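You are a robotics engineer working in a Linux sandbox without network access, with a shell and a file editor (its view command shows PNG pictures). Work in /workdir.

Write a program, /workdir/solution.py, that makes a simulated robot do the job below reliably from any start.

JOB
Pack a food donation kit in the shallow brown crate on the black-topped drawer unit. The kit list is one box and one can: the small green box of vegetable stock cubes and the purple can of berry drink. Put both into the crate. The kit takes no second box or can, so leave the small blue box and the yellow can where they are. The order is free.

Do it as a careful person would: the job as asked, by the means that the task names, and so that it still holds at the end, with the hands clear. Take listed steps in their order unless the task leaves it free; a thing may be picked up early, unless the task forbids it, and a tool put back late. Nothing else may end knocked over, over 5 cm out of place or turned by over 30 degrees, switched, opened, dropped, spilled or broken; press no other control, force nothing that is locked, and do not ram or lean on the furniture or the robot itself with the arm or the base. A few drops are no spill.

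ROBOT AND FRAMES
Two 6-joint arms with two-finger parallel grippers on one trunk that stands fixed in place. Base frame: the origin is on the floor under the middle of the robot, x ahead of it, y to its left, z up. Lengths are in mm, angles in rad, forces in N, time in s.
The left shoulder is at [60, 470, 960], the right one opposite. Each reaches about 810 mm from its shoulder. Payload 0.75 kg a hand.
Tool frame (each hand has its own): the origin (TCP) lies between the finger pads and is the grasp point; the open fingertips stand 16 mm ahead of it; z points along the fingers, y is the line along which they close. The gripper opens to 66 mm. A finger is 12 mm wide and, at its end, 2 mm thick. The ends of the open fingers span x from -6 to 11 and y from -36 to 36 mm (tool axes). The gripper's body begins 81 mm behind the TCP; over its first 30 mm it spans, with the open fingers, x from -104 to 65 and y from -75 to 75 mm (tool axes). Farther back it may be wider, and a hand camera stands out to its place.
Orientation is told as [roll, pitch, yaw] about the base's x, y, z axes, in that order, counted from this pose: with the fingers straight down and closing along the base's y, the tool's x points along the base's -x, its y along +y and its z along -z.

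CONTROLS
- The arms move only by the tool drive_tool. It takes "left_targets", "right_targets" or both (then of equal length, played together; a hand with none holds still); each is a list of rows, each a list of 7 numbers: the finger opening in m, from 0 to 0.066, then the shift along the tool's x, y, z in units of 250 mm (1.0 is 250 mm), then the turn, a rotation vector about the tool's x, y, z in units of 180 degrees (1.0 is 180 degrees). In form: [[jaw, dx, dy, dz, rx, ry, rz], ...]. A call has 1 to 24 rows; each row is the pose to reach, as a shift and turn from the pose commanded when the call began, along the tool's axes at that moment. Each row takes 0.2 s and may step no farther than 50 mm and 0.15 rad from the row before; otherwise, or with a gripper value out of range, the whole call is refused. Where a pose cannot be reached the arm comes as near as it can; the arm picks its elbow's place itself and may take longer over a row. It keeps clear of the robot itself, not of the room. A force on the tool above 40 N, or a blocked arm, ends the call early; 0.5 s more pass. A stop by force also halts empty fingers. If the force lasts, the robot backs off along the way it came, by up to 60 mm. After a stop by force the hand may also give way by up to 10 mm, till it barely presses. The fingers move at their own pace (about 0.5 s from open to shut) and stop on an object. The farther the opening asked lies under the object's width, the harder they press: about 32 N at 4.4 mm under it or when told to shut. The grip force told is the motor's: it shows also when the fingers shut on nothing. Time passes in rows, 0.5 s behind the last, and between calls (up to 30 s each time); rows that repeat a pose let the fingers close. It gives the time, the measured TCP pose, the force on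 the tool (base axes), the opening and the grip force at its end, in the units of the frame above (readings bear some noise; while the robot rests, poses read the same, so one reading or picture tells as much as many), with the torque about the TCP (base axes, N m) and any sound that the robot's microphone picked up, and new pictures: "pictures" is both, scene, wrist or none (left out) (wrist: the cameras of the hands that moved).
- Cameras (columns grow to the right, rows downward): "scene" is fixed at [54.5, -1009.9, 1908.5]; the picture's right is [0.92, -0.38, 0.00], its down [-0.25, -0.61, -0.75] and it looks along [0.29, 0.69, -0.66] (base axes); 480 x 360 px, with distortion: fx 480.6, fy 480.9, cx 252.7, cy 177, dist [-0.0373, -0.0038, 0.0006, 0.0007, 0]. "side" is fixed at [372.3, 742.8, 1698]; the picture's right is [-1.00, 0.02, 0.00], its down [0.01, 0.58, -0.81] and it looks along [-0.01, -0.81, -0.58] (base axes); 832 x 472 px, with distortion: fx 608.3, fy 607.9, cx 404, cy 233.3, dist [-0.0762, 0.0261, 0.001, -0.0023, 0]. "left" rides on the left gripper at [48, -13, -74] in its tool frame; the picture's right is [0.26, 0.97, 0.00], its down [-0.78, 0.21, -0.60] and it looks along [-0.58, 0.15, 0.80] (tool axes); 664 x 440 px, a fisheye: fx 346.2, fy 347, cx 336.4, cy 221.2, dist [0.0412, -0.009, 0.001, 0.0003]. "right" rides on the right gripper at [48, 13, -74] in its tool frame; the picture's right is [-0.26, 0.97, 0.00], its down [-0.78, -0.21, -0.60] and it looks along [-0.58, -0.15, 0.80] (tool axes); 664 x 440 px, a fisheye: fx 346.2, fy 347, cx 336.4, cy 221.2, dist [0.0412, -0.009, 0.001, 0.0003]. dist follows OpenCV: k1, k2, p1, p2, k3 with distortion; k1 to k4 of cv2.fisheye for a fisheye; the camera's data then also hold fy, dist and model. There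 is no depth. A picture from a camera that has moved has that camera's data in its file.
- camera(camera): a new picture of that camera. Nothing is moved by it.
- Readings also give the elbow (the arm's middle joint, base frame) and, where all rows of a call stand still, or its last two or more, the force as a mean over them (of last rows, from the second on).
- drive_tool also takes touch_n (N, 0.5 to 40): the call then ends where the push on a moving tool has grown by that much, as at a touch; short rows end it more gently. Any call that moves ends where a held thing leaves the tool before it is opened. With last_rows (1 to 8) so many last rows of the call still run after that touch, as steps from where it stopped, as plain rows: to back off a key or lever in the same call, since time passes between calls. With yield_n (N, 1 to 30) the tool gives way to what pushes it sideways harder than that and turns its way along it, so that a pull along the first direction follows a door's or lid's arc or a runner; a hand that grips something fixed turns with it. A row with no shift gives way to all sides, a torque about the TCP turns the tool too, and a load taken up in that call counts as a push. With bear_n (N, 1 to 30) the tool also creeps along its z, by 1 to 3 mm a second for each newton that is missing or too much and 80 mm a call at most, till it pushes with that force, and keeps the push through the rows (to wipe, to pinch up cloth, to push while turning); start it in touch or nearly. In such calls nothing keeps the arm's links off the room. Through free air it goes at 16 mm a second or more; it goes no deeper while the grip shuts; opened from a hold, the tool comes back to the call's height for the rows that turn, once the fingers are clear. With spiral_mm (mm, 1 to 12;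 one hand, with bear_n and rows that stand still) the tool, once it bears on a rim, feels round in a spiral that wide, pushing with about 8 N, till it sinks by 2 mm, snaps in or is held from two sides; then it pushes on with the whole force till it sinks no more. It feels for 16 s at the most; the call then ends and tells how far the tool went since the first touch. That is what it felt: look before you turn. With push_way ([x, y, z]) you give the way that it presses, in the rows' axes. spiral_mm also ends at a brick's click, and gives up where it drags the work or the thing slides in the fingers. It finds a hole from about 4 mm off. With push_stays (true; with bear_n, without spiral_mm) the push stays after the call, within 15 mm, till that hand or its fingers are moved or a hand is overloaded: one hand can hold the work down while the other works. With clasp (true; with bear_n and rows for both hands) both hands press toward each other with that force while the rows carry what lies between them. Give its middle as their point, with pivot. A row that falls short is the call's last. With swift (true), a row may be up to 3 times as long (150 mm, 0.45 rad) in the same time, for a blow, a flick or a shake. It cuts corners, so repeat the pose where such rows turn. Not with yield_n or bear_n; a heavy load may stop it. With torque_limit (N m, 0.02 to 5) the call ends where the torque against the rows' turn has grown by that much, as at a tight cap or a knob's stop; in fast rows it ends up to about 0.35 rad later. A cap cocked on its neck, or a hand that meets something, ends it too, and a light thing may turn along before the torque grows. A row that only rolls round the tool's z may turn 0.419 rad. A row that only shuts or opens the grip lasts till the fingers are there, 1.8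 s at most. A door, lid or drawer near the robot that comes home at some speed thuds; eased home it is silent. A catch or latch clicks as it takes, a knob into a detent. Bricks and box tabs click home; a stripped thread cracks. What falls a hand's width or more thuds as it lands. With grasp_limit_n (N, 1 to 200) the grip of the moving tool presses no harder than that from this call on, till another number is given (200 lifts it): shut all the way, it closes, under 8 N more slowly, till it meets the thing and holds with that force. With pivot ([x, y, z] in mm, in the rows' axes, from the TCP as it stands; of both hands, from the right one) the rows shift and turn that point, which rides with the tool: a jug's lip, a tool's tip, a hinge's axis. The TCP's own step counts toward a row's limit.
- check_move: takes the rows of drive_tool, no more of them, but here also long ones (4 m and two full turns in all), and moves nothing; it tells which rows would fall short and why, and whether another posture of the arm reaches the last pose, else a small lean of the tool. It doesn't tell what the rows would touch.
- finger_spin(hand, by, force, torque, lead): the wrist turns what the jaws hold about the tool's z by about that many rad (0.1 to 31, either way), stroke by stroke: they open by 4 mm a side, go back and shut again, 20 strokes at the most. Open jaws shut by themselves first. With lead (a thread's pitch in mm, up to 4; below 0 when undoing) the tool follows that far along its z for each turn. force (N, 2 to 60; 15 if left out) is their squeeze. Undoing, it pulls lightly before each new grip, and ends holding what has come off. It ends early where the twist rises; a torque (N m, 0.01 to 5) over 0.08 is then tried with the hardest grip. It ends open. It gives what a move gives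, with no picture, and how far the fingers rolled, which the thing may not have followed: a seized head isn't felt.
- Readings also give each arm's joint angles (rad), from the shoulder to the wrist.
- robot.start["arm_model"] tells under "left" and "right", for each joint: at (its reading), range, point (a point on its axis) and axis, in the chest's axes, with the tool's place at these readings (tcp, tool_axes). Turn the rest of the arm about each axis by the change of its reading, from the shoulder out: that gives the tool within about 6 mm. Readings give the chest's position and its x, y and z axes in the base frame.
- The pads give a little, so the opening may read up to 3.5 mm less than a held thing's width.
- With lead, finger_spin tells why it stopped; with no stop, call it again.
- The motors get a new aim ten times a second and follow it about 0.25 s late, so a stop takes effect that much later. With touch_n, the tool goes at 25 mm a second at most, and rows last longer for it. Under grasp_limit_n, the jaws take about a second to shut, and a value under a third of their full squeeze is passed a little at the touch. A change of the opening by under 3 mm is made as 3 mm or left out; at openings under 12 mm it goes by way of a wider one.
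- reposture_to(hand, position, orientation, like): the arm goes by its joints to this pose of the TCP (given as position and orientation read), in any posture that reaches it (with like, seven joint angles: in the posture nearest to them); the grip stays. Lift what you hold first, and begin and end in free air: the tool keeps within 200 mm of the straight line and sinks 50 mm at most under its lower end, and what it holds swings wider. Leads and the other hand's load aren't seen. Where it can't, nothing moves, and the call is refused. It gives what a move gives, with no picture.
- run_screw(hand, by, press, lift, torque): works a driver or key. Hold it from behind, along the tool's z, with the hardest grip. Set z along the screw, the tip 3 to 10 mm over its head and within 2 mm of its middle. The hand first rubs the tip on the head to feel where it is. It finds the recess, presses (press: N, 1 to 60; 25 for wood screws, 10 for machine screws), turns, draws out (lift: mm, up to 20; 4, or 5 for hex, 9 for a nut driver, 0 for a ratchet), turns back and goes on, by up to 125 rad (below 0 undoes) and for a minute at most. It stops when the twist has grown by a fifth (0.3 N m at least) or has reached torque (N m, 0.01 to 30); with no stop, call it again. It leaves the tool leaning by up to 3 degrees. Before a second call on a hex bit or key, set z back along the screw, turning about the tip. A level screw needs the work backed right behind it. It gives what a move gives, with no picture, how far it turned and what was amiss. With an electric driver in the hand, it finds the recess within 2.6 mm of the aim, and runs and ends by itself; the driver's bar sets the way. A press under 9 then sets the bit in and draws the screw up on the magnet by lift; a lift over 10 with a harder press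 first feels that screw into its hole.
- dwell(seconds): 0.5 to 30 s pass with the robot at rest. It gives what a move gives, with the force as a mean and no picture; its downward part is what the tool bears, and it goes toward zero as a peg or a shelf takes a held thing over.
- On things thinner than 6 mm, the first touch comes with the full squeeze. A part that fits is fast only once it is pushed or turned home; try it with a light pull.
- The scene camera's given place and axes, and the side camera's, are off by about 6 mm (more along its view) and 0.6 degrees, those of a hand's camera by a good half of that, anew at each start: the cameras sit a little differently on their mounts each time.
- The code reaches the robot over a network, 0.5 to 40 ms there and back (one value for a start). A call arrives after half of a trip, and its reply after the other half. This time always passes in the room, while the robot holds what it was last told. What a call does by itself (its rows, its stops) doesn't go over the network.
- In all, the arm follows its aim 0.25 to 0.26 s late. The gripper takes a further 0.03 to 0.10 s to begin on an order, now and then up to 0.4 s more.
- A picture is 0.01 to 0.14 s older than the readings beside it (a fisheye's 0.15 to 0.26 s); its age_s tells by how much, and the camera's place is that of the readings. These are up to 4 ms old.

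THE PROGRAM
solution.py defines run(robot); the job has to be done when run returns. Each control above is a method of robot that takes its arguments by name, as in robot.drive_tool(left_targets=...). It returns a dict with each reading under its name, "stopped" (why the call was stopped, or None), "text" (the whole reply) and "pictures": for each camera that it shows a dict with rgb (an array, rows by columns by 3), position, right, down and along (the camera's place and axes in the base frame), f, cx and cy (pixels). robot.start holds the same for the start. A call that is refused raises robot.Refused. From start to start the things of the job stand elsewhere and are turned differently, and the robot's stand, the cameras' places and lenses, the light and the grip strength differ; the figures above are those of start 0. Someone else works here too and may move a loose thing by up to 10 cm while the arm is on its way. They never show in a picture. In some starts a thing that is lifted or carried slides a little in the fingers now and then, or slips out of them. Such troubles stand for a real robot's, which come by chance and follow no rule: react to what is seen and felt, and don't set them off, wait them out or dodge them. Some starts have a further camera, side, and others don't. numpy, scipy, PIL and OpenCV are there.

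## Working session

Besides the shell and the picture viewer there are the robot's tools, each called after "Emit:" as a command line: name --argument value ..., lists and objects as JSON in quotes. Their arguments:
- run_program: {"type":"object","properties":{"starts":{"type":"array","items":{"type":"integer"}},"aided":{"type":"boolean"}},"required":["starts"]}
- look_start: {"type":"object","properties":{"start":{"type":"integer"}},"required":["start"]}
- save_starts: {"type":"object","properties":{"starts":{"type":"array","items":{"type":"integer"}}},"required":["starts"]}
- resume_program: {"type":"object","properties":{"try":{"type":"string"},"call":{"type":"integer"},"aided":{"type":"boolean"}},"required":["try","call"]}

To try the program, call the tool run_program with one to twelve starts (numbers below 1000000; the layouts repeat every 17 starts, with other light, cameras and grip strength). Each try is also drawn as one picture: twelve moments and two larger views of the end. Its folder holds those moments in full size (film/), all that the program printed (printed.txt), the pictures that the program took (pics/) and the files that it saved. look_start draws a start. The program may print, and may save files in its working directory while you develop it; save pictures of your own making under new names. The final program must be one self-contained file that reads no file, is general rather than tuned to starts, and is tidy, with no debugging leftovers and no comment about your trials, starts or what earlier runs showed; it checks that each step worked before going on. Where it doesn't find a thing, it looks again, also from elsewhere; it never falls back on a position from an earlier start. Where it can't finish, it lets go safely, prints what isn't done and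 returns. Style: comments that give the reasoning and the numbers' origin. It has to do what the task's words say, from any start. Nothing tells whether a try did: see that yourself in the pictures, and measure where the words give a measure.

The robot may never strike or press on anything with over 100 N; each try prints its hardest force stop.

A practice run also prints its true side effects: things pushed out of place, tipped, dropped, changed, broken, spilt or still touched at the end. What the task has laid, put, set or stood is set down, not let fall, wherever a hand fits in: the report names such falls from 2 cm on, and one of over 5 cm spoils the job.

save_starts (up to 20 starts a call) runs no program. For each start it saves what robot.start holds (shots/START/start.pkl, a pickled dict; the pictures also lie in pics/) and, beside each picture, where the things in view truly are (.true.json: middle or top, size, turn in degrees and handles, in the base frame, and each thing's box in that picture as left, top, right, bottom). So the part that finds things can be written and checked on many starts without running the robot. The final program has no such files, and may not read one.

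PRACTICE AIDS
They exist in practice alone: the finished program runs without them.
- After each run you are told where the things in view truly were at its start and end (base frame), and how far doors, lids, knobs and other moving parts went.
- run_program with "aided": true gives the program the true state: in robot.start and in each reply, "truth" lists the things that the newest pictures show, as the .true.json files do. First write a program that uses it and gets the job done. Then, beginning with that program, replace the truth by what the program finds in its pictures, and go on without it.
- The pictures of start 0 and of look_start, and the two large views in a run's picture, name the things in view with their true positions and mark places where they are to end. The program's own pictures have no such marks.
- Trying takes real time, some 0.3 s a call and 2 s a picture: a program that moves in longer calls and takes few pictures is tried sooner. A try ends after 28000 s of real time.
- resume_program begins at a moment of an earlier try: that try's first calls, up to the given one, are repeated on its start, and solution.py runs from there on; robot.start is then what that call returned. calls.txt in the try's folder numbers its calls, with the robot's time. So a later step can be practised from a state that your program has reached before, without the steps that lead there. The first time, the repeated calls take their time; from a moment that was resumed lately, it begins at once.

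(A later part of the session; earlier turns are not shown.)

Emit:
run_program --starts '[3,5,6,7,15,16]' --aided true

```text
start 3: the program ran to its end; ended at 18 s after 23 calls; force stops 0; side effects: none; picture: runs/006_start3/film.png
truly, at the start (base frame, mm): stock cube box middle [354.0, -54.0, 930.0], turned -76.0 degrees; onion tray middle [631.0, -8.0, 940.0], turned 40.0 degrees; drink can middle [264.0, -156.0, 962.0], turned -6.0 degrees; stock cube box middle [579.0, -234.0, 930.0], turned -165.0 degrees; drink can middle [555.0, -379.0, 962.0], turned -166.0 degrees
truly, at the end (base frame, mm): stock cube box middle [354.0, -54.0, 930.0], turned -76.0 degrees; onion tray middle [631.0, -8.0, 940.0], turned 40.0 degrees; drink can middle [290.0, -206.0, 962.0], turned -10.0 degrees; stock cube box middle [579.0, -234.0, 930.0], turned -165.0 degrees; drink can middle [555.0, -379.0, 962.0], turned -166.0 degrees; top kitchen drawer middle [521.0, -116.0, 784.0], slid to 0.0 (shut 0.0, open 400.0)
truly, parts that move: top kitchen drawer slides from 0 (shut) to 400 (open) mm: 0 at the start, 0 to 0 on the way, 0 at the end; second kitchen drawer slides from 0 (shut) to 400 (open) mm: 0 at the start, 0 to 0 on the way, 0 at the end
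survey     t=2.6 p=[ 217.  -229.9 1217.9] lag=[ 2.   1.6 -2.1] rlag=[-0.4  0.1 -0.4] F=[ 7.9 11.1 14.9] w=66.0 g=0.1 q=[0.99, -0.22, 0.0, 1.27, -0.0, 1.93, 0.0]
can100     t=4.3 p=[ 227.9 -210.9 1118.7] lag=[ 1.   0.6 -0. ] rlag=[-0.5  0.3 -0.2] F=[5.5 8.9 9.3] w=66.0 g=0.0 q=[1.0, -0.59, 0.0, 2.06, 0.0, 0.98, -0.01]
can45      t=5.5 p=[ 247.  -180.2 1081.1] lag=[-0.3  0.6  6.6] rlag=[ 0.3 -0.4  0.2] F=[-1.4  0.3  8.2] w=66.0 g=0.0 q=[1.0, -0.48, 0.0, 2.12, 0.0, 0.78, -0.0]
can45      t=6.4 p=[ 248.3 -180.8 1073.4] lag=[-0.2  0.1  5.6] rlag=[ 0.4 -0.7  0.1] F=[-1.   0.9  7.9] w=66.0 g=0.0 q=[0.99, -0.47, 0.0, 2.14, -0.0, 0.77, 0.0]
can0       t=7.4 p=[ 259.  -163.7 1053.9] lag=[-0.9 -0.9  7.5] rlag=[ 0.6 -1.   0.1] F=[-1.   0.9  7.2] w=66.0 g=0.2 q=[0.99, -0.39, 0.0, 2.14, -0.0, 0.69, 0.0]
can0       t=8.3 p=[ 259.1 -162.8 1049.7] lag=[-1.4 -1.   5.2] rlag=[ 0.6 -0.4  0.2] F=[-2.3 -1.6  2.3] w=66.0 g=0.0 q=[0.99, -0.38, 0.0, 2.14, 0.02, 0.69, -0.01]
           t=9.5 p=[ 264.3 -157.5 1143.5] lag=[-1.1 -2.5 -1.3] rlag=[0.3 0.1 0.2] F=[-5.5 -8.3 -9.3] w=66.0 g=0.0 q=[0.99, -0.36, 0.0, 1.81, 0.01, 1.0, -0.01]
crate1     t=11.2 p=[ 433.4 -166.3 1183.9] lag=[-0.9 -0.7  2.6] rlag=[ 0.4 -0.2  0.4] F=[-15.9 -12.6 -16.1] w=66.0 g=0.1 q=[0.68, 0.22, 0.0, 0.92, -0.0, 1.56, -0.0]
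crate2     t=13.2 p=[ 572.7  -55.6 1082.3] lag=[-1.3 -1.5 -0.1] rlag=[-0.3  0.8 -0. ] F=[-22.1 -16.3  -9. ] w=66.0 g=0.0 q=[0.68, 0.64, 0.0, 0.72, -0.0, 1.01, 0.01]
crate3     t=14.4 p=[ 589.9  -40.4 1025.9] lag=[0.  0.4 5.8] rlag=[ 0.4 -0.   0. ] F=[0.2 0.5 4.5] w=66.0 g=0.1 q=[0.68, 0.75, 0.0, 0.72, 0.01, 0.93, -0.0]
           t=15.5 p=[ 546.   -75.6 1096.8] lag=[  4.    4.8 -17.4] rlag=[-0.8  1.   0.1] F=[19.9 15.9  6.6] w=66.0 g=0.1 q=[0.68, 0.48, 0.0, 0.94, -0.01, 0.96, -0.0]
box        t=18.2 p=[ 375.8 -133.5 1088. ] lag=[ 6.5  2.8 -9.5] rlag=[-0.6  0.8 -0.7] F=[16.4 11.8  5.4] w=66.0 g=0.1 q=[0.62, 0.2, 0.0, 1.3, 0.47, 1.46, -1.19]

start 5: the program ran to its end; ended at 18 s after 23 calls; force stops 0; side effects: none; picture: runs/006_start5/film.png
truly, at the start (base frame, mm): stock cube box middle [301.0, -79.0, 930.0], turned 159.0 degrees; onion tray middle [574.0, 25.0, 940.0], turned -135.0 degrees; drink can middle [349.0, -221.0, 962.0], turned -58.0 degrees; stock cube box middle [591.0, -320.0, 930.0], turned 143.0 degrees; drink can middle [517.0, -395.0, 962.0], turned 95.0 degrees
truly, at the end (base frame, mm): stock cube box middle [301.0, -79.0, 930.0], turned 159.0 degrees; onion tray middle [574.0, 25.0, 940.0], turned -135.0 degrees; drink can middle [349.0, -221.0, 962.0], turned -58.0 degrees; stock cube box middle [591.0, -320.0, 930.0], turned 143.0 degrees; drink can middle [517.0, -395.0, 962.0], turned 95.0 degrees; top kitchen drawer middle [521.0, -116.0, 784.0], slid to 0.0 (shut 0.0, open 400.0)
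truly, parts that move: top kitchen drawer slides from 0 (shut) to 400 (open) mm: 0 at the start, 0 to 0 on the way, 0 at the end; second kitchen drawer slides from 0 (shut) to 400 (open) mm: 0 at the start, 0 to 0 on the way, 0 at the end
survey     t=2.2 p=[ 285.9 -278.8 1212.6] lag=[ 5.1  0.9 -7.4] rlag=[-0.8  0.9 -0.4] F=[  1.4  -0.1 -10.7] w=65.9 g=0.1 q=[0.7, -0.19, 0.0, 1.26, 0.0, 1.92, -0.0]
can100     t=4.0 p=[ 296.4 -262.3 1122.8] lag=[ 1.2  1.6 -1.2] rlag=[-0.4  0.5 -0.1] F=[10.6  6.1  9.1] w=65.9 g=0.0 q=[0.73, -0.58, 0.0, 2.04, -0.01, 0.97, 0.02]
can45      t=5.2 p=[ 325.4 -241.8 1083.8] lag=[-0.5 -0.3  8.1] rlag=[ 0.5 -0.8  0.2] F=[-0.9  1.7  8.2] w=65.9 g=0.1 q=[0.71, -0.47, 0.0, 2.11, 0.0, 0.78, -0.01]
can45      t=6.1 p=[ 327.4 -240.3 1074.1] lag=[-0.2 -0.7  7.8] rlag=[ 0.6 -0.7  0.2] F=[0.  0.  6.4] w=65.9 g=0.0 q=[0.71, -0.44, 0.0, 2.11, 0.01, 0.78, -0.01]
can0       t=7.1 p=[ 341.8 -226.  1051.4] lag=[-1.3 -0.5  7.2] rlag=[ 0.7 -0.4  0. ] F=[ 2.3 -1.8  7.5] w=65.9 g=0.1 q=[0.71, -0.36, 0.0, 2.12, -0.0, 0.69, 0.01]
can0       t=8.0 p=[ 342.9 -226.7 1050.5] lag=[-1.4 -1.   5.7] rlag=[ 0.2 -0.3 -0.3] F=[-1.5 -3.   4.2] w=65.9 g=0.0 q=[0.72, -0.36, 0.0, 2.12, -0.02, 0.69, 0.02]
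           t=9.2 p=[ 346.9 -221.6 1144.5] lag=[-3.5 -1.6  0.2] rlag=[ 0.  -0.4 -0. ] F=[-10.   -7.2 -10.5] w=65.9 g=0.1 q=[0.72, -0.35, 0.0, 1.8, -0.0, 0.99, -0.0]
crate1     t=10.7 p=[ 410.  -140.3 1182.1] lag=[ 0.8 -4.9  2.3] rlag=[-0.  -0.1 -0.2] F=[-15.7 -14.6 -18. ] w=65.9 g=0.1 q=[0.75, 0.22, 0.0, 0.93, 0.01, 1.56, -0.01]
crate2     t=12.4 p=[ 530.3  -12.  1080.6] lag=[ 0.3 -0.2 -2.1] rlag=[-0.7  0.6 -0.1] F=[-20.6 -21.2  -9.3] w=65.9 g=0.1 q=[0.77, 0.62, 0.0, 0.77, -0.01, 0.99, 0.0]
crate3     t=13.7 p=[ 538.3   -9.9 1028.8] lag=[ 0.6 -0.4  6.7] rlag=[ 0.3 -0.4  0.2] F=[3.9 5.3 7.9] w=65.9 g=0.1 q=[0.76, 0.64, 0.0, 0.9, 0.01, 0.84, -0.01]
           t=14.8 p=[ 513.3  -35.8 1093. ] lag=[  7.3   3.7 -20.3] rlag=[-0.9  0.8 -0.1] F=[20.4 19.5  7. ] w=65.9 g=0.1 q=[0.76, 0.49, 0.0, 0.94, -0.0, 0.96, 0.0]
box        t=17.6 p=[ 221.7  -54.  1100.7] lag=[2.5 0.1 0.3] rlag=[-0.2 -0.8  0.2] F=[ -1.9 -23.  -12.4] w=65.9 g=0.1 q=[1.42, 0.36, 0.0, 1.03, -0.53, 1.83, 1.67]

start 6: the program ran to its end; ended at 17 s after 23 calls; force stops 0; side effects: none; picture: runs/006_start6/film.png
truly, at the start (base frame, mm): stock cube box middle [342.0, -136.0, 930.0], turned 90.0 degrees; onion tray middle [609.0, -153.0, 940.0], turned 46.0 degrees; drink can middle [280.0, -242.0, 962.0], turned -50.0 degrees; stock cube box middle [464.0, -288.0, 930.0], turned 176.0 degrees; drink can middle [488.0, -390.0, 962.0], turned -48.0 degrees; top kitchen drawer middle [521.0, -186.0, 784.0], slid to 0.0 (shut 0.0, open 400.0)
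truly, at the end (base frame, mm): stock cube box middle [342.0, -136.0, 930.0], turned 90.0 degrees; onion tray middle [609.0, -153.0, 940.0], turned 46.0 degrees; drink can middle [280.0, -242.0, 962.0], turned -50.0 degrees; stock cube box middle [464.0, -288.0, 930.0], turned 176.0 degrees; drink can middle [488.0, -390.0, 962.0], turned -48.0 degrees; top kitchen drawer middle [521.0, -186.0, 784.0], slid to 0.0 (shut 0.0, open 400.0)
truly, parts that move: top kitchen drawer slides from 0 (shut) to 400 (open) mm: 0 at the start, 0 to 0 on the way, 0 at the end; second kitchen drawer slides from 0 (shut) to 400 (open) mm: 0 at the start, 0 to 0 on the way, 0 at the end
survey     t=2.2 p=[ 236.1 -287.4 1217.3] lag=[ 2.5  2.7 -2.7] rlag=[-0.7  0.1 -0.2] F=[6.  6.  3.8] w=66.0 g=0.0 q=[0.81, -0.32, 0.0, 1.36, -0.01, 1.93, 0.01]
can100     t=3.9 p=[ 233.  -289.6 1119.6] lag=[0.1 1.4 0.3] rlag=[-0.4  0.3 -0.1] F=[5.9 5.2 9.3] w=66.0 g=0.0 q=[0.8, -0.8, 0.0, 2.16, 0.01, 1.07, -0.01]
can45      t=5.0 p=[ 258.2 -264.8 1080. ] lag=[-1.6 -0.6  5.8] rlag=[ 0.4 -0.6  0.4] F=[-1.7  0.2  7.7] w=66.0 g=0.1 q=[0.8, -0.69, 0.0, 2.26, 0.01, 0.86, -0.02]
can45      t=6.0 p=[ 260.9 -263.1 1072.9] lag=[-0.6 -0.9  4.3] rlag=[ 0.3 -0.4 -0.1] F=[-1.  -4.6 -1. ] w=66.0 g=0.0 q=[0.81, -0.67, 0.0, 2.26, -0.01, 0.86, 0.01]
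can0       t=7.0 p=[ 274.9 -249.6 1054.3] lag=[-0.1 -2.8  6.6] rlag=[ 0.5 -0.5 -0.1] F=[ 0.1 -0.4  7.9] w=66.0 g=0.1 q=[0.79, -0.6, 0.0, 2.29, 0.01, 0.75, -0.02]
can0       t=7.9 p=[ 274.6 -247.8 1051.4] lag=[ 0.  -2.8  6. ] rlag=[ 0.6 -0.7 -0. ] F=[ 0.6 -1.7  7.1] w=66.0 g=0.0 q=[0.81, -0.59, 0.0, 2.29, -0.0, 0.74, -0.0]
           t=9.0 p=[ 276.5 -242.2 1143.2] lag=[-3.5 -3.  -0.8] rlag=[ 0.3 -0.4  0.1] F=[ -3.8  -7.4 -10.3] w=66.0 g=0.1 q=[0.81, -0.56, 0.0, 1.96, -0.01, 1.05, 0.01]
crate1     t=11.0 p=[ 477.  -225.3 1182.5] lag=[-2.2  1.7  1.7] rlag=[ 0.1 -0.   0.4] F=[-18.5  -9.6 -17.1] w=66.0 g=0.0 q=[0.53, 0.24, 0.0, 0.9, 0.0, 1.58, 0.0]
crate2     t=12.5 p=[ 557.1 -183.7 1089.1] lag=[-2.1  1.   5.8] rlag=[ 0.3 -0.  -0.1] F=[-0.3  1.   5.8] w=66.0 g=0.1 q=[0.52, 0.25, 0.0, 1.34, 0.0, 0.77, 0.01]
crate3     t=13.6 p=[ 567.4 -176.2 1021.4] lag=[-0.4  2.8  7.2] rlag=[ 0.4 -0.6  0.1] F=[1.8 3.1 7.4] w=66.0 g=0.1 q=[0.53, 0.34, 0.0, 1.41, -0.01, 0.65, 0.0]
           t=14.8 p=[ 533.4 -197.5 1091.8] lag=[  1.9   3.3 -21. ] rlag=[-1.   1.9  0.2] F=[-2.1  0.7 -9. ] w=66.0 g=0.1 q=[0.52, 0.18, 0.0, 1.41, 0.01, 0.82, -0.01]
box        t=17.3 p=[ 344.6 -217.9 1095.8] lag=[ 4.5  1.2 -5.3] rlag=[-0.5  0.4 -0.5] F=[14.9  7.3  5.3] w=66.0 g=0.1 q=[0.49, -0.12, 0.0, 1.68, 0.46, 1.34, -1.11]

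start 7: the program ran to its end; ended at 17 s after 23 calls; force stops 0; side effects: none; picture: runs/006_start7/film.png
truly, at the start (base frame, mm): stock cube box middle [388.0, 183.0, 930.0], turned -30.0 degrees; onion tray middle [446.0, 406.0, 940.0], turned -94.0 degrees; drink can middle [398.0, 44.0, 962.0], turned 117.0 degrees; stock cube box middle [621.0, 139.0, 930.0], turned 57.0 degrees; drink can middle [494.0, 45.0, 962.0], turned 101.0 degrees; sticky note middle [445.0, 586.0, 1385.0], turned 0.0 degrees
truly, at the end (base frame, mm): stock cube box middle [388.0, 183.0, 930.0], turned -30.0 degrees; onion tray middle [446.0, 406.0, 940.0], turned -94.0 degrees; drink can middle [398.0, 44.0, 962.0], turned 117.0 degrees; stock cube box middle [621.0, 139.0, 930.0], turned 57.0 degrees; drink can middle [494.0, 45.0, 962.0], turned 101.0 degrees; top kitchen drawer middle [500.0, 287.0, 784.0], slid to 0.0 (shut 0.0, open 400.0)
truly, parts that move: top kitchen drawer slides from 0 (shut) to 400 (open) mm: 0 at the start, 0 to 0 on the way, 0 at the end; fridge door turns from 0 (shut) to 100 (open) degrees: 0 at the start, 0 to 0 on the way, 0 at the end; second kitchen drawer slides from 0 (shut) to 400 (open) mm: 0 at the start, 0 to 0 on the way, 0 at the end
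survey     t=2.2 p=[ 337.   134.4 1214. ] lag=[-5.1 19.9 -6. ] rlag=[0.2 0.5 4.7] F=[ -9.7  13.2 -13.7] w=65.9 g=0.1 q=[0.88, 0.46, 0.0, 0.35, -0.01, 2.17, 0.06]
can100     t=4.0 p=[ 361.    92.2 1103.9] lag=[ -2.1  17.7 -18.7] rlag=[2.  1.5 4.2] F=[ 10.3 -13.1   5.8] w=65.9 g=0.0 q=[0.92, 0.0, 0.0, 1.56, -0.06, 0.92, 0.02]
can45      t=5.1 p=[ 377.4   72.7 1090.9] lag=[-4.7 23.8 -2.3] rlag=[0.5 0.5 3.9] F=[-0.6 -0.7  6.8] w=65.9 g=0.1 q=[0.89, 0.05, 0.0, 1.57, 0.01, 0.78, -0.01]
can45      t=6.0 p=[ 382.1   68.1 1070.8] lag=[-2.7 25.2 -5.9] rlag=[0.6 0.5 4. ] F=[-8.2 11.7 -5.9] w=65.9 g=0.1 q=[0.89, 0.1, 0.0, 1.57, 0.01, 0.78, -0.01]
can0       t=7.0 p=[ 393.2   52.7 1050.1] lag=[-2.5 27.7 -7.8] rlag=[1.1 1.  4.1] F=[-7.9 11.9 -2.7] w=65.9 g=0.1 q=[0.9, 0.17, 0.0, 1.53, 0.0, 0.75, -0.0]
can0       t=7.9 p=[ 393.1   49.2 1051.9] lag=[-2.4 26.6 -7.9] rlag=[1.  0.9 4.3] F=[-8.1 12.5 -2.5] w=65.9 g=0.0 q=[0.9, 0.17, 0.0, 1.53, -0.01, 0.73, 0.01]
           t=9.0 p=[ 398.7   40.4 1151.4] lag=[-1.7 23.  -6.5] rlag=[0.5 0.4 4.1] F=[-11.6  13.2  -9.3] w=65.9 g=0.0 q=[0.9, 0.22, 0.0, 1.14, -0.0, 1.07, 0.0]
crate1     t=11.7 p=[ 296.3  417.8 1184.3] lag=[-23.2  13.5  -2.2] rlag=[-0.2  0.9  4.1] F=[ 8.7 -4.6  8.5] w=65.9 g=0.2 q=[0.22, -0.58, 0.0, 1.74, -0.0, 1.56, 0.06]
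crate2     t=13.2 p=[ 378.4  423.7 1087.5] lag=[-31.6  21.4   0.3] rlag=[-0.2  0.5  4.1] F=[-3.2 -0.7  7.2] w=65.9 g=0.0 q=[0.15, -0.6, 0.0, 2.21, -0.02, 0.74, -0.01]
crate3     t=14.4 p=[ 398.1  416.7 1018. ] lag=[-30.1  23.9  -1.7] rlag=[-0.   0.4  4. ] F=[-2.  -1.2  7. ] w=65.9 g=0.1 q=[0.15, -0.45, 0.0, 2.33, 0.02, 0.53, -0.03]
           t=15.5 p=[ 362.5  417.8 1108.9] lag=[-24.9  21.  -12.8] rlag=[0.3 1.8 4. ] F=[ 4.9  1.1 -8.1] w=65.9 g=0.1 q=[0.18, -0.64, 0.0, 2.15, -0.02, 0.87, 0.02]
box        t=17.4 p=[ 327.   218.7 1087.8] lag=[-16.7  16.8  -5.1] rlag=[0.2 0.5 4. ] F=[-6.6  9.3 -8.1] w=65.9 g=0.0 q=[0.83, -0.29, 0.0, 1.87, -0.15, 1.07, 0.35]

start 15: the program ran to its end; ended at 16 s after 23 calls; force stops 0; side effects: none; picture: runs/006_start15/film.png
truly, at the start (base frame, mm): stock cube box middle [460.0, -123.0, 930.0], turned -1.0 degrees; onion tray middle [660.0, -54.0, 940.0], turned 44.0 degrees; drink can middle [406.0, -283.0, 962.0], turned -150.0 degrees; stock cube box middle [621.0, -272.0, 930.0], turned 166.0 degrees; drink can middle [615.0, -454.0, 962.0], turned -123.0 degrees
truly, at the end (base frame, mm): stock cube box middle [460.0, -123.0, 930.0], turned -1.0 degrees; onion tray middle [660.0, -54.0, 940.0], turned 44.0 degrees; drink can middle [406.0, -283.0, 962.0], turned -150.0 degrees; stock cube box middle [621.0, -272.0, 930.0], turned 166.0 degrees; drink can middle [615.0, -454.0, 962.0], turned -123.0 degrees; top kitchen drawer middle [627.0, -151.0, 784.0], slid to 0.0 (shut 0.0, open 400.0)
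truly, parts that move: top kitchen drawer slides from 0 (shut) to 400 (open) mm: 0 at the start, 0 to 0 on the way, 0 at the end; second kitchen drawer slides from 0 (shut) to 400 (open) mm: 0 at the start, 0 to 0 on the way, 0 at the end
survey     t=1.8 p=[ 330.2 -323.7 1213. ] lag=[ 3.4  2.1 -7. ] rlag=[-0.6  1.1  0. ] F=[ 0.3  1.8 -8.5] w=66.0 g=0.2 q=[0.5, -0.15, 0.0, 1.22, 0.0, 1.93, 0.0]
can100     t=3.5 p=[ 347.  -315.7 1119.5] lag=[ 0.9 -0.  -4.1] rlag=[-0.2  0.9  0. ] F=[10.3  4.3  8. ] w=66.0 g=0.1 q=[0.49, -0.54, 0.0, 2.03, 0.01, 0.94, -0.01]
can45      t=4.6 p=[ 380.  -299.3 1081.1] lag=[ 0.4 -2.6  2.5] rlag=[ 0.7 -0.6  0.2] F=[-2.   0.8  5.1] w=66.0 g=0.0 q=[0.48, -0.42, 0.0, 2.09, 0.02, 0.75, -0.02]
can45      t=5.6 p=[ 379.7 -298.6 1071. ] lag=[-0.5 -4.4 -0.9] rlag=[ 0.4 -0.1 -0.2] F=[-8.9 -6.9 -8.6] w=66.0 g=0.1 q=[0.49, -0.4, 0.0, 2.09, -0.01, 0.77, 0.01]
can0       t=6.5 p=[ 397.7 -285.2 1051.2] lag=[-1.7 -2.8 -1.7] rlag=[ 0.   0.3 -0.2] F=[-8.4 -7.9 -3.1] w=66.0 g=0.1 q=[0.5, -0.31, 0.0, 2.08, -0.01, 0.69, 0.01]
can0       t=7.4 p=[ 399.6 -285.1 1052.5] lag=[-1.1 -1.1 -1.2] rlag=[0.2 0.4 0.1] F=[-2.5  1.1  0.5] w=66.0 g=0.0 q=[0.5, -0.31, 0.0, 2.08, 0.01, 0.68, -0.01]
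           t=8.6 p=[ 404.  -283.8 1151. ] lag=[-3.1 -1.9 -0.2] rlag=[0.2 0.  0. ] F=[-7.8 -6.4 -9.3] w=66.0 g=0.1 q=[0.5, -0.31, 0.0, 1.75, -0.01, 1.0, 0.0]
crate1     t=9.9 p=[ 459.4 -194.1 1180.8] lag=[1.8 0.5 0.6] rlag=[ 0.3  0.1 -0.4] F=[-16.3 -12.3 -15.8] w=66.0 g=0.1 q=[0.61, 0.24, 0.0, 0.91, -0.0, 1.56, 0.01]
crate2     t=11.6 p=[ 597.8  -96.3 1083.6] lag=[-2.8 -1.9 -0.8] rlag=[-0.2  0.8  0. ] F=[-22.5 -14.8  -8.4] w=66.0 g=0.0 q=[0.61, 0.61, 0.0, 0.77, 0.0, 0.99, -0.01]
crate3     t=12.8 p=[ 620.1  -82.8 1019.3] lag=[-1.5 -2.1 -1.5] rlag=[-0.1  0.3  0.1] F=[-25.  -16.3  -6.5] w=66.0 g=0.1 q=[0.61, 0.74, 0.0, 0.73, -0.0, 0.92, -0.0]
           t=13.9 p=[ 576.1 -113.  1099.4] lag=[  5.1   1.6 -22.1] rlag=[-0.8  1.5  0. ] F=[23.4 13.9  6.8] w=66.0 g=0.0 q=[0.61, 0.49, 0.0, 0.92, 0.0, 0.97, 0.0]
box        t=15.8 p=[ 378.6 -118.5 1091.8] lag=[  3.5   4.7 -10.4] rlag=[-1.   0.6  0. ] F=[12.3 16.5  5.9] w=66.0 g=0.0 q=[1.01, 0.21, 0.0, 1.27, -0.44, 1.41, 1.04]

start 16: the program ran to its end; ended at 18 s after 23 calls; force stops 0; side effects: none; picture: runs/006_start16/film.png
truly, at the start (base frame, mm): stock cube box middle [441.0, -235.0, 930.0], turned -56.0 degrees; onion tray middle [630.0, -56.0, 940.0], turned 50.0 degrees; drink can middle [344.0, -183.0, 962.0], turned 54.0 degrees; stock cube box middle [576.0, -305.0, 930.0], turned 137.0 degrees; drink can middle [568.0, -453.0, 962.0], turned 101.0 degrees
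truly, at the end (base frame, mm): stock cube box middle [441.0, -235.0, 930.0], turned -56.0 degrees; onion tray middle [630.0, -56.0, 940.0], turned 50.0 degrees; drink can middle [358.0, -129.0, 962.0], turned 54.0 degrees; stock cube box middle [576.0, -305.0, 930.0], turned 137.0 degrees; drink can middle [568.0, -453.0, 962.0], turned 101.0 degrees; top kitchen drawer middle [556.0, -151.0, 784.0], slid to 0.0 (shut 0.0, open 400.0)
truly, parts that move: top kitchen drawer slides from 0 (shut) to 400 (open) mm: 0 at the start, 0 to 0 on the way, 0 at the end; second kitchen drawer slides from 0 (shut) to 400 (open) mm: 0 at the start, 0 to 0 on the way, 0 at the end
survey     t=2.1 p=[ 283.6 -244.5 1212.7] lag=[ 2.9  2.5 -7.3] rlag=[-0.9  0.9 -0.3] F=[ 0.2  1.1 -7. ] w=66.1 g=0.0 q=[0.79, -0.11, 0.0, 1.18, -0.0, 1.93, 0.0]
can100     t=3.9 p=[ 297.  -231.8 1122.3] lag=[ 1.1 -0.6 -1.6] rlag=[-0.3  0.6  0.2] F=[6.5 8.6 7.3] w=66.1 g=0.0 q=[0.78, -0.5, 0.0, 2.0, 0.02, 0.94, -0.02]
can45      t=5.1 p=[ 321.2 -206.7 1082.9] lag=[-1.3 -3.8  6.8] rlag=[ 0.7 -0.4  0. ] F=[ 0.3 -1.7  6.7] w=66.1 g=0.0 q=[0.79, -0.39, 0.0, 2.05, 0.0, 0.76, 0.0]
can45      t=6.0 p=[ 323.7 -203.4 1070.3] lag=[-1.3 -3.6  2.7] rlag=[ 0.3 -0.1 -0.4] F=[-3.8 -6.6 -4. ] w=66.1 g=0.0 q=[0.8, -0.36, 0.0, 2.05, -0.01, 0.76, 0.01]
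can0       t=6.9 p=[ 337.2 -188.6 1051.2] lag=[-2.5 -3.5  1.9] rlag=[-0.1  0.1 -0.1] F=[-7.1 -8.2 -1.6] w=66.1 g=0.0 q=[0.79, -0.28, 0.0, 2.05, 0.0, 0.68, -0.0]
can0       t=7.8 p=[ 338.2 -187.6 1052. ] lag=[-2.6 -2.4  1.9] rlag=[-0.1 -0.   0.1] F=[-6.4 -7.1 -2.3] w=66.1 g=0.0 q=[0.79, -0.28, 0.0, 2.05, -0.0, 0.67, -0.0]
           t=9.0 p=[ 342.3 -183.7 1147. ] lag=[-4.3 -3.1 -1.1] rlag=[ 0.2 -0.2  0.5] F=[-7.4 -6.9 -9.1] w=66.1 g=0.1 q=[0.79, -0.28, 0.0, 1.74, 0.01, 0.98, -0.01]
crate1     t=10.3 p=[ 448.5 -185.2 1181.4] lag=[-4.2 -0.4  0.3] rlag=[ 0.2 -0.   0.4] F=[-15.3 -11.  -15.4] w=66.1 g=0.0 q=[0.63, 0.22, 0.0, 0.93, -0.0, 1.56, 0.01]
crate2     t=12.1 p=[ 582.4  -91.6 1083.7] lag=[-3.3 -0.8 -1. ] rlag=[0.  0.6 0.2] F=[-18.9 -12.5  -7.2] w=66.1 g=0.3 q=[0.63, 0.55, 0.0, 0.88, 0.0, 0.94, 0.01]
crate3     t=13.2 p=[ 593.2  -85.4 1026.8] lag=[ 0.4 -0.8  5.8] rlag=[ 0.2 -0.2  0.1] F=[0.4 0.2 5.6] w=66.1 g=0.0 q=[0.63, 0.62, 0.0, 0.94, -0.01, 0.84, -0.0]
           t=14.4 p=[ 562.8 -105.2 1094.3] lag=[  6.    2.9 -19.9] rlag=[-0.8  1.2  0. ] F=[19.6 14.   6.2] w=66.1 g=0.1 q=[0.63, 0.46, 0.0, 0.99, -0.0, 0.94, 0.0]
box        t=17.9 p=[ 390.4 -173.8 1101.7] lag=[ 0.  -2.1  1.7] rlag=[ 0.2 -0.2  0.1] F=[-10.9 -18.2 -11. ] w=66.1 g=0.0 q=[0.94, 0.41, 0.0, 0.95, -0.52, 1.92, 1.77]
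```

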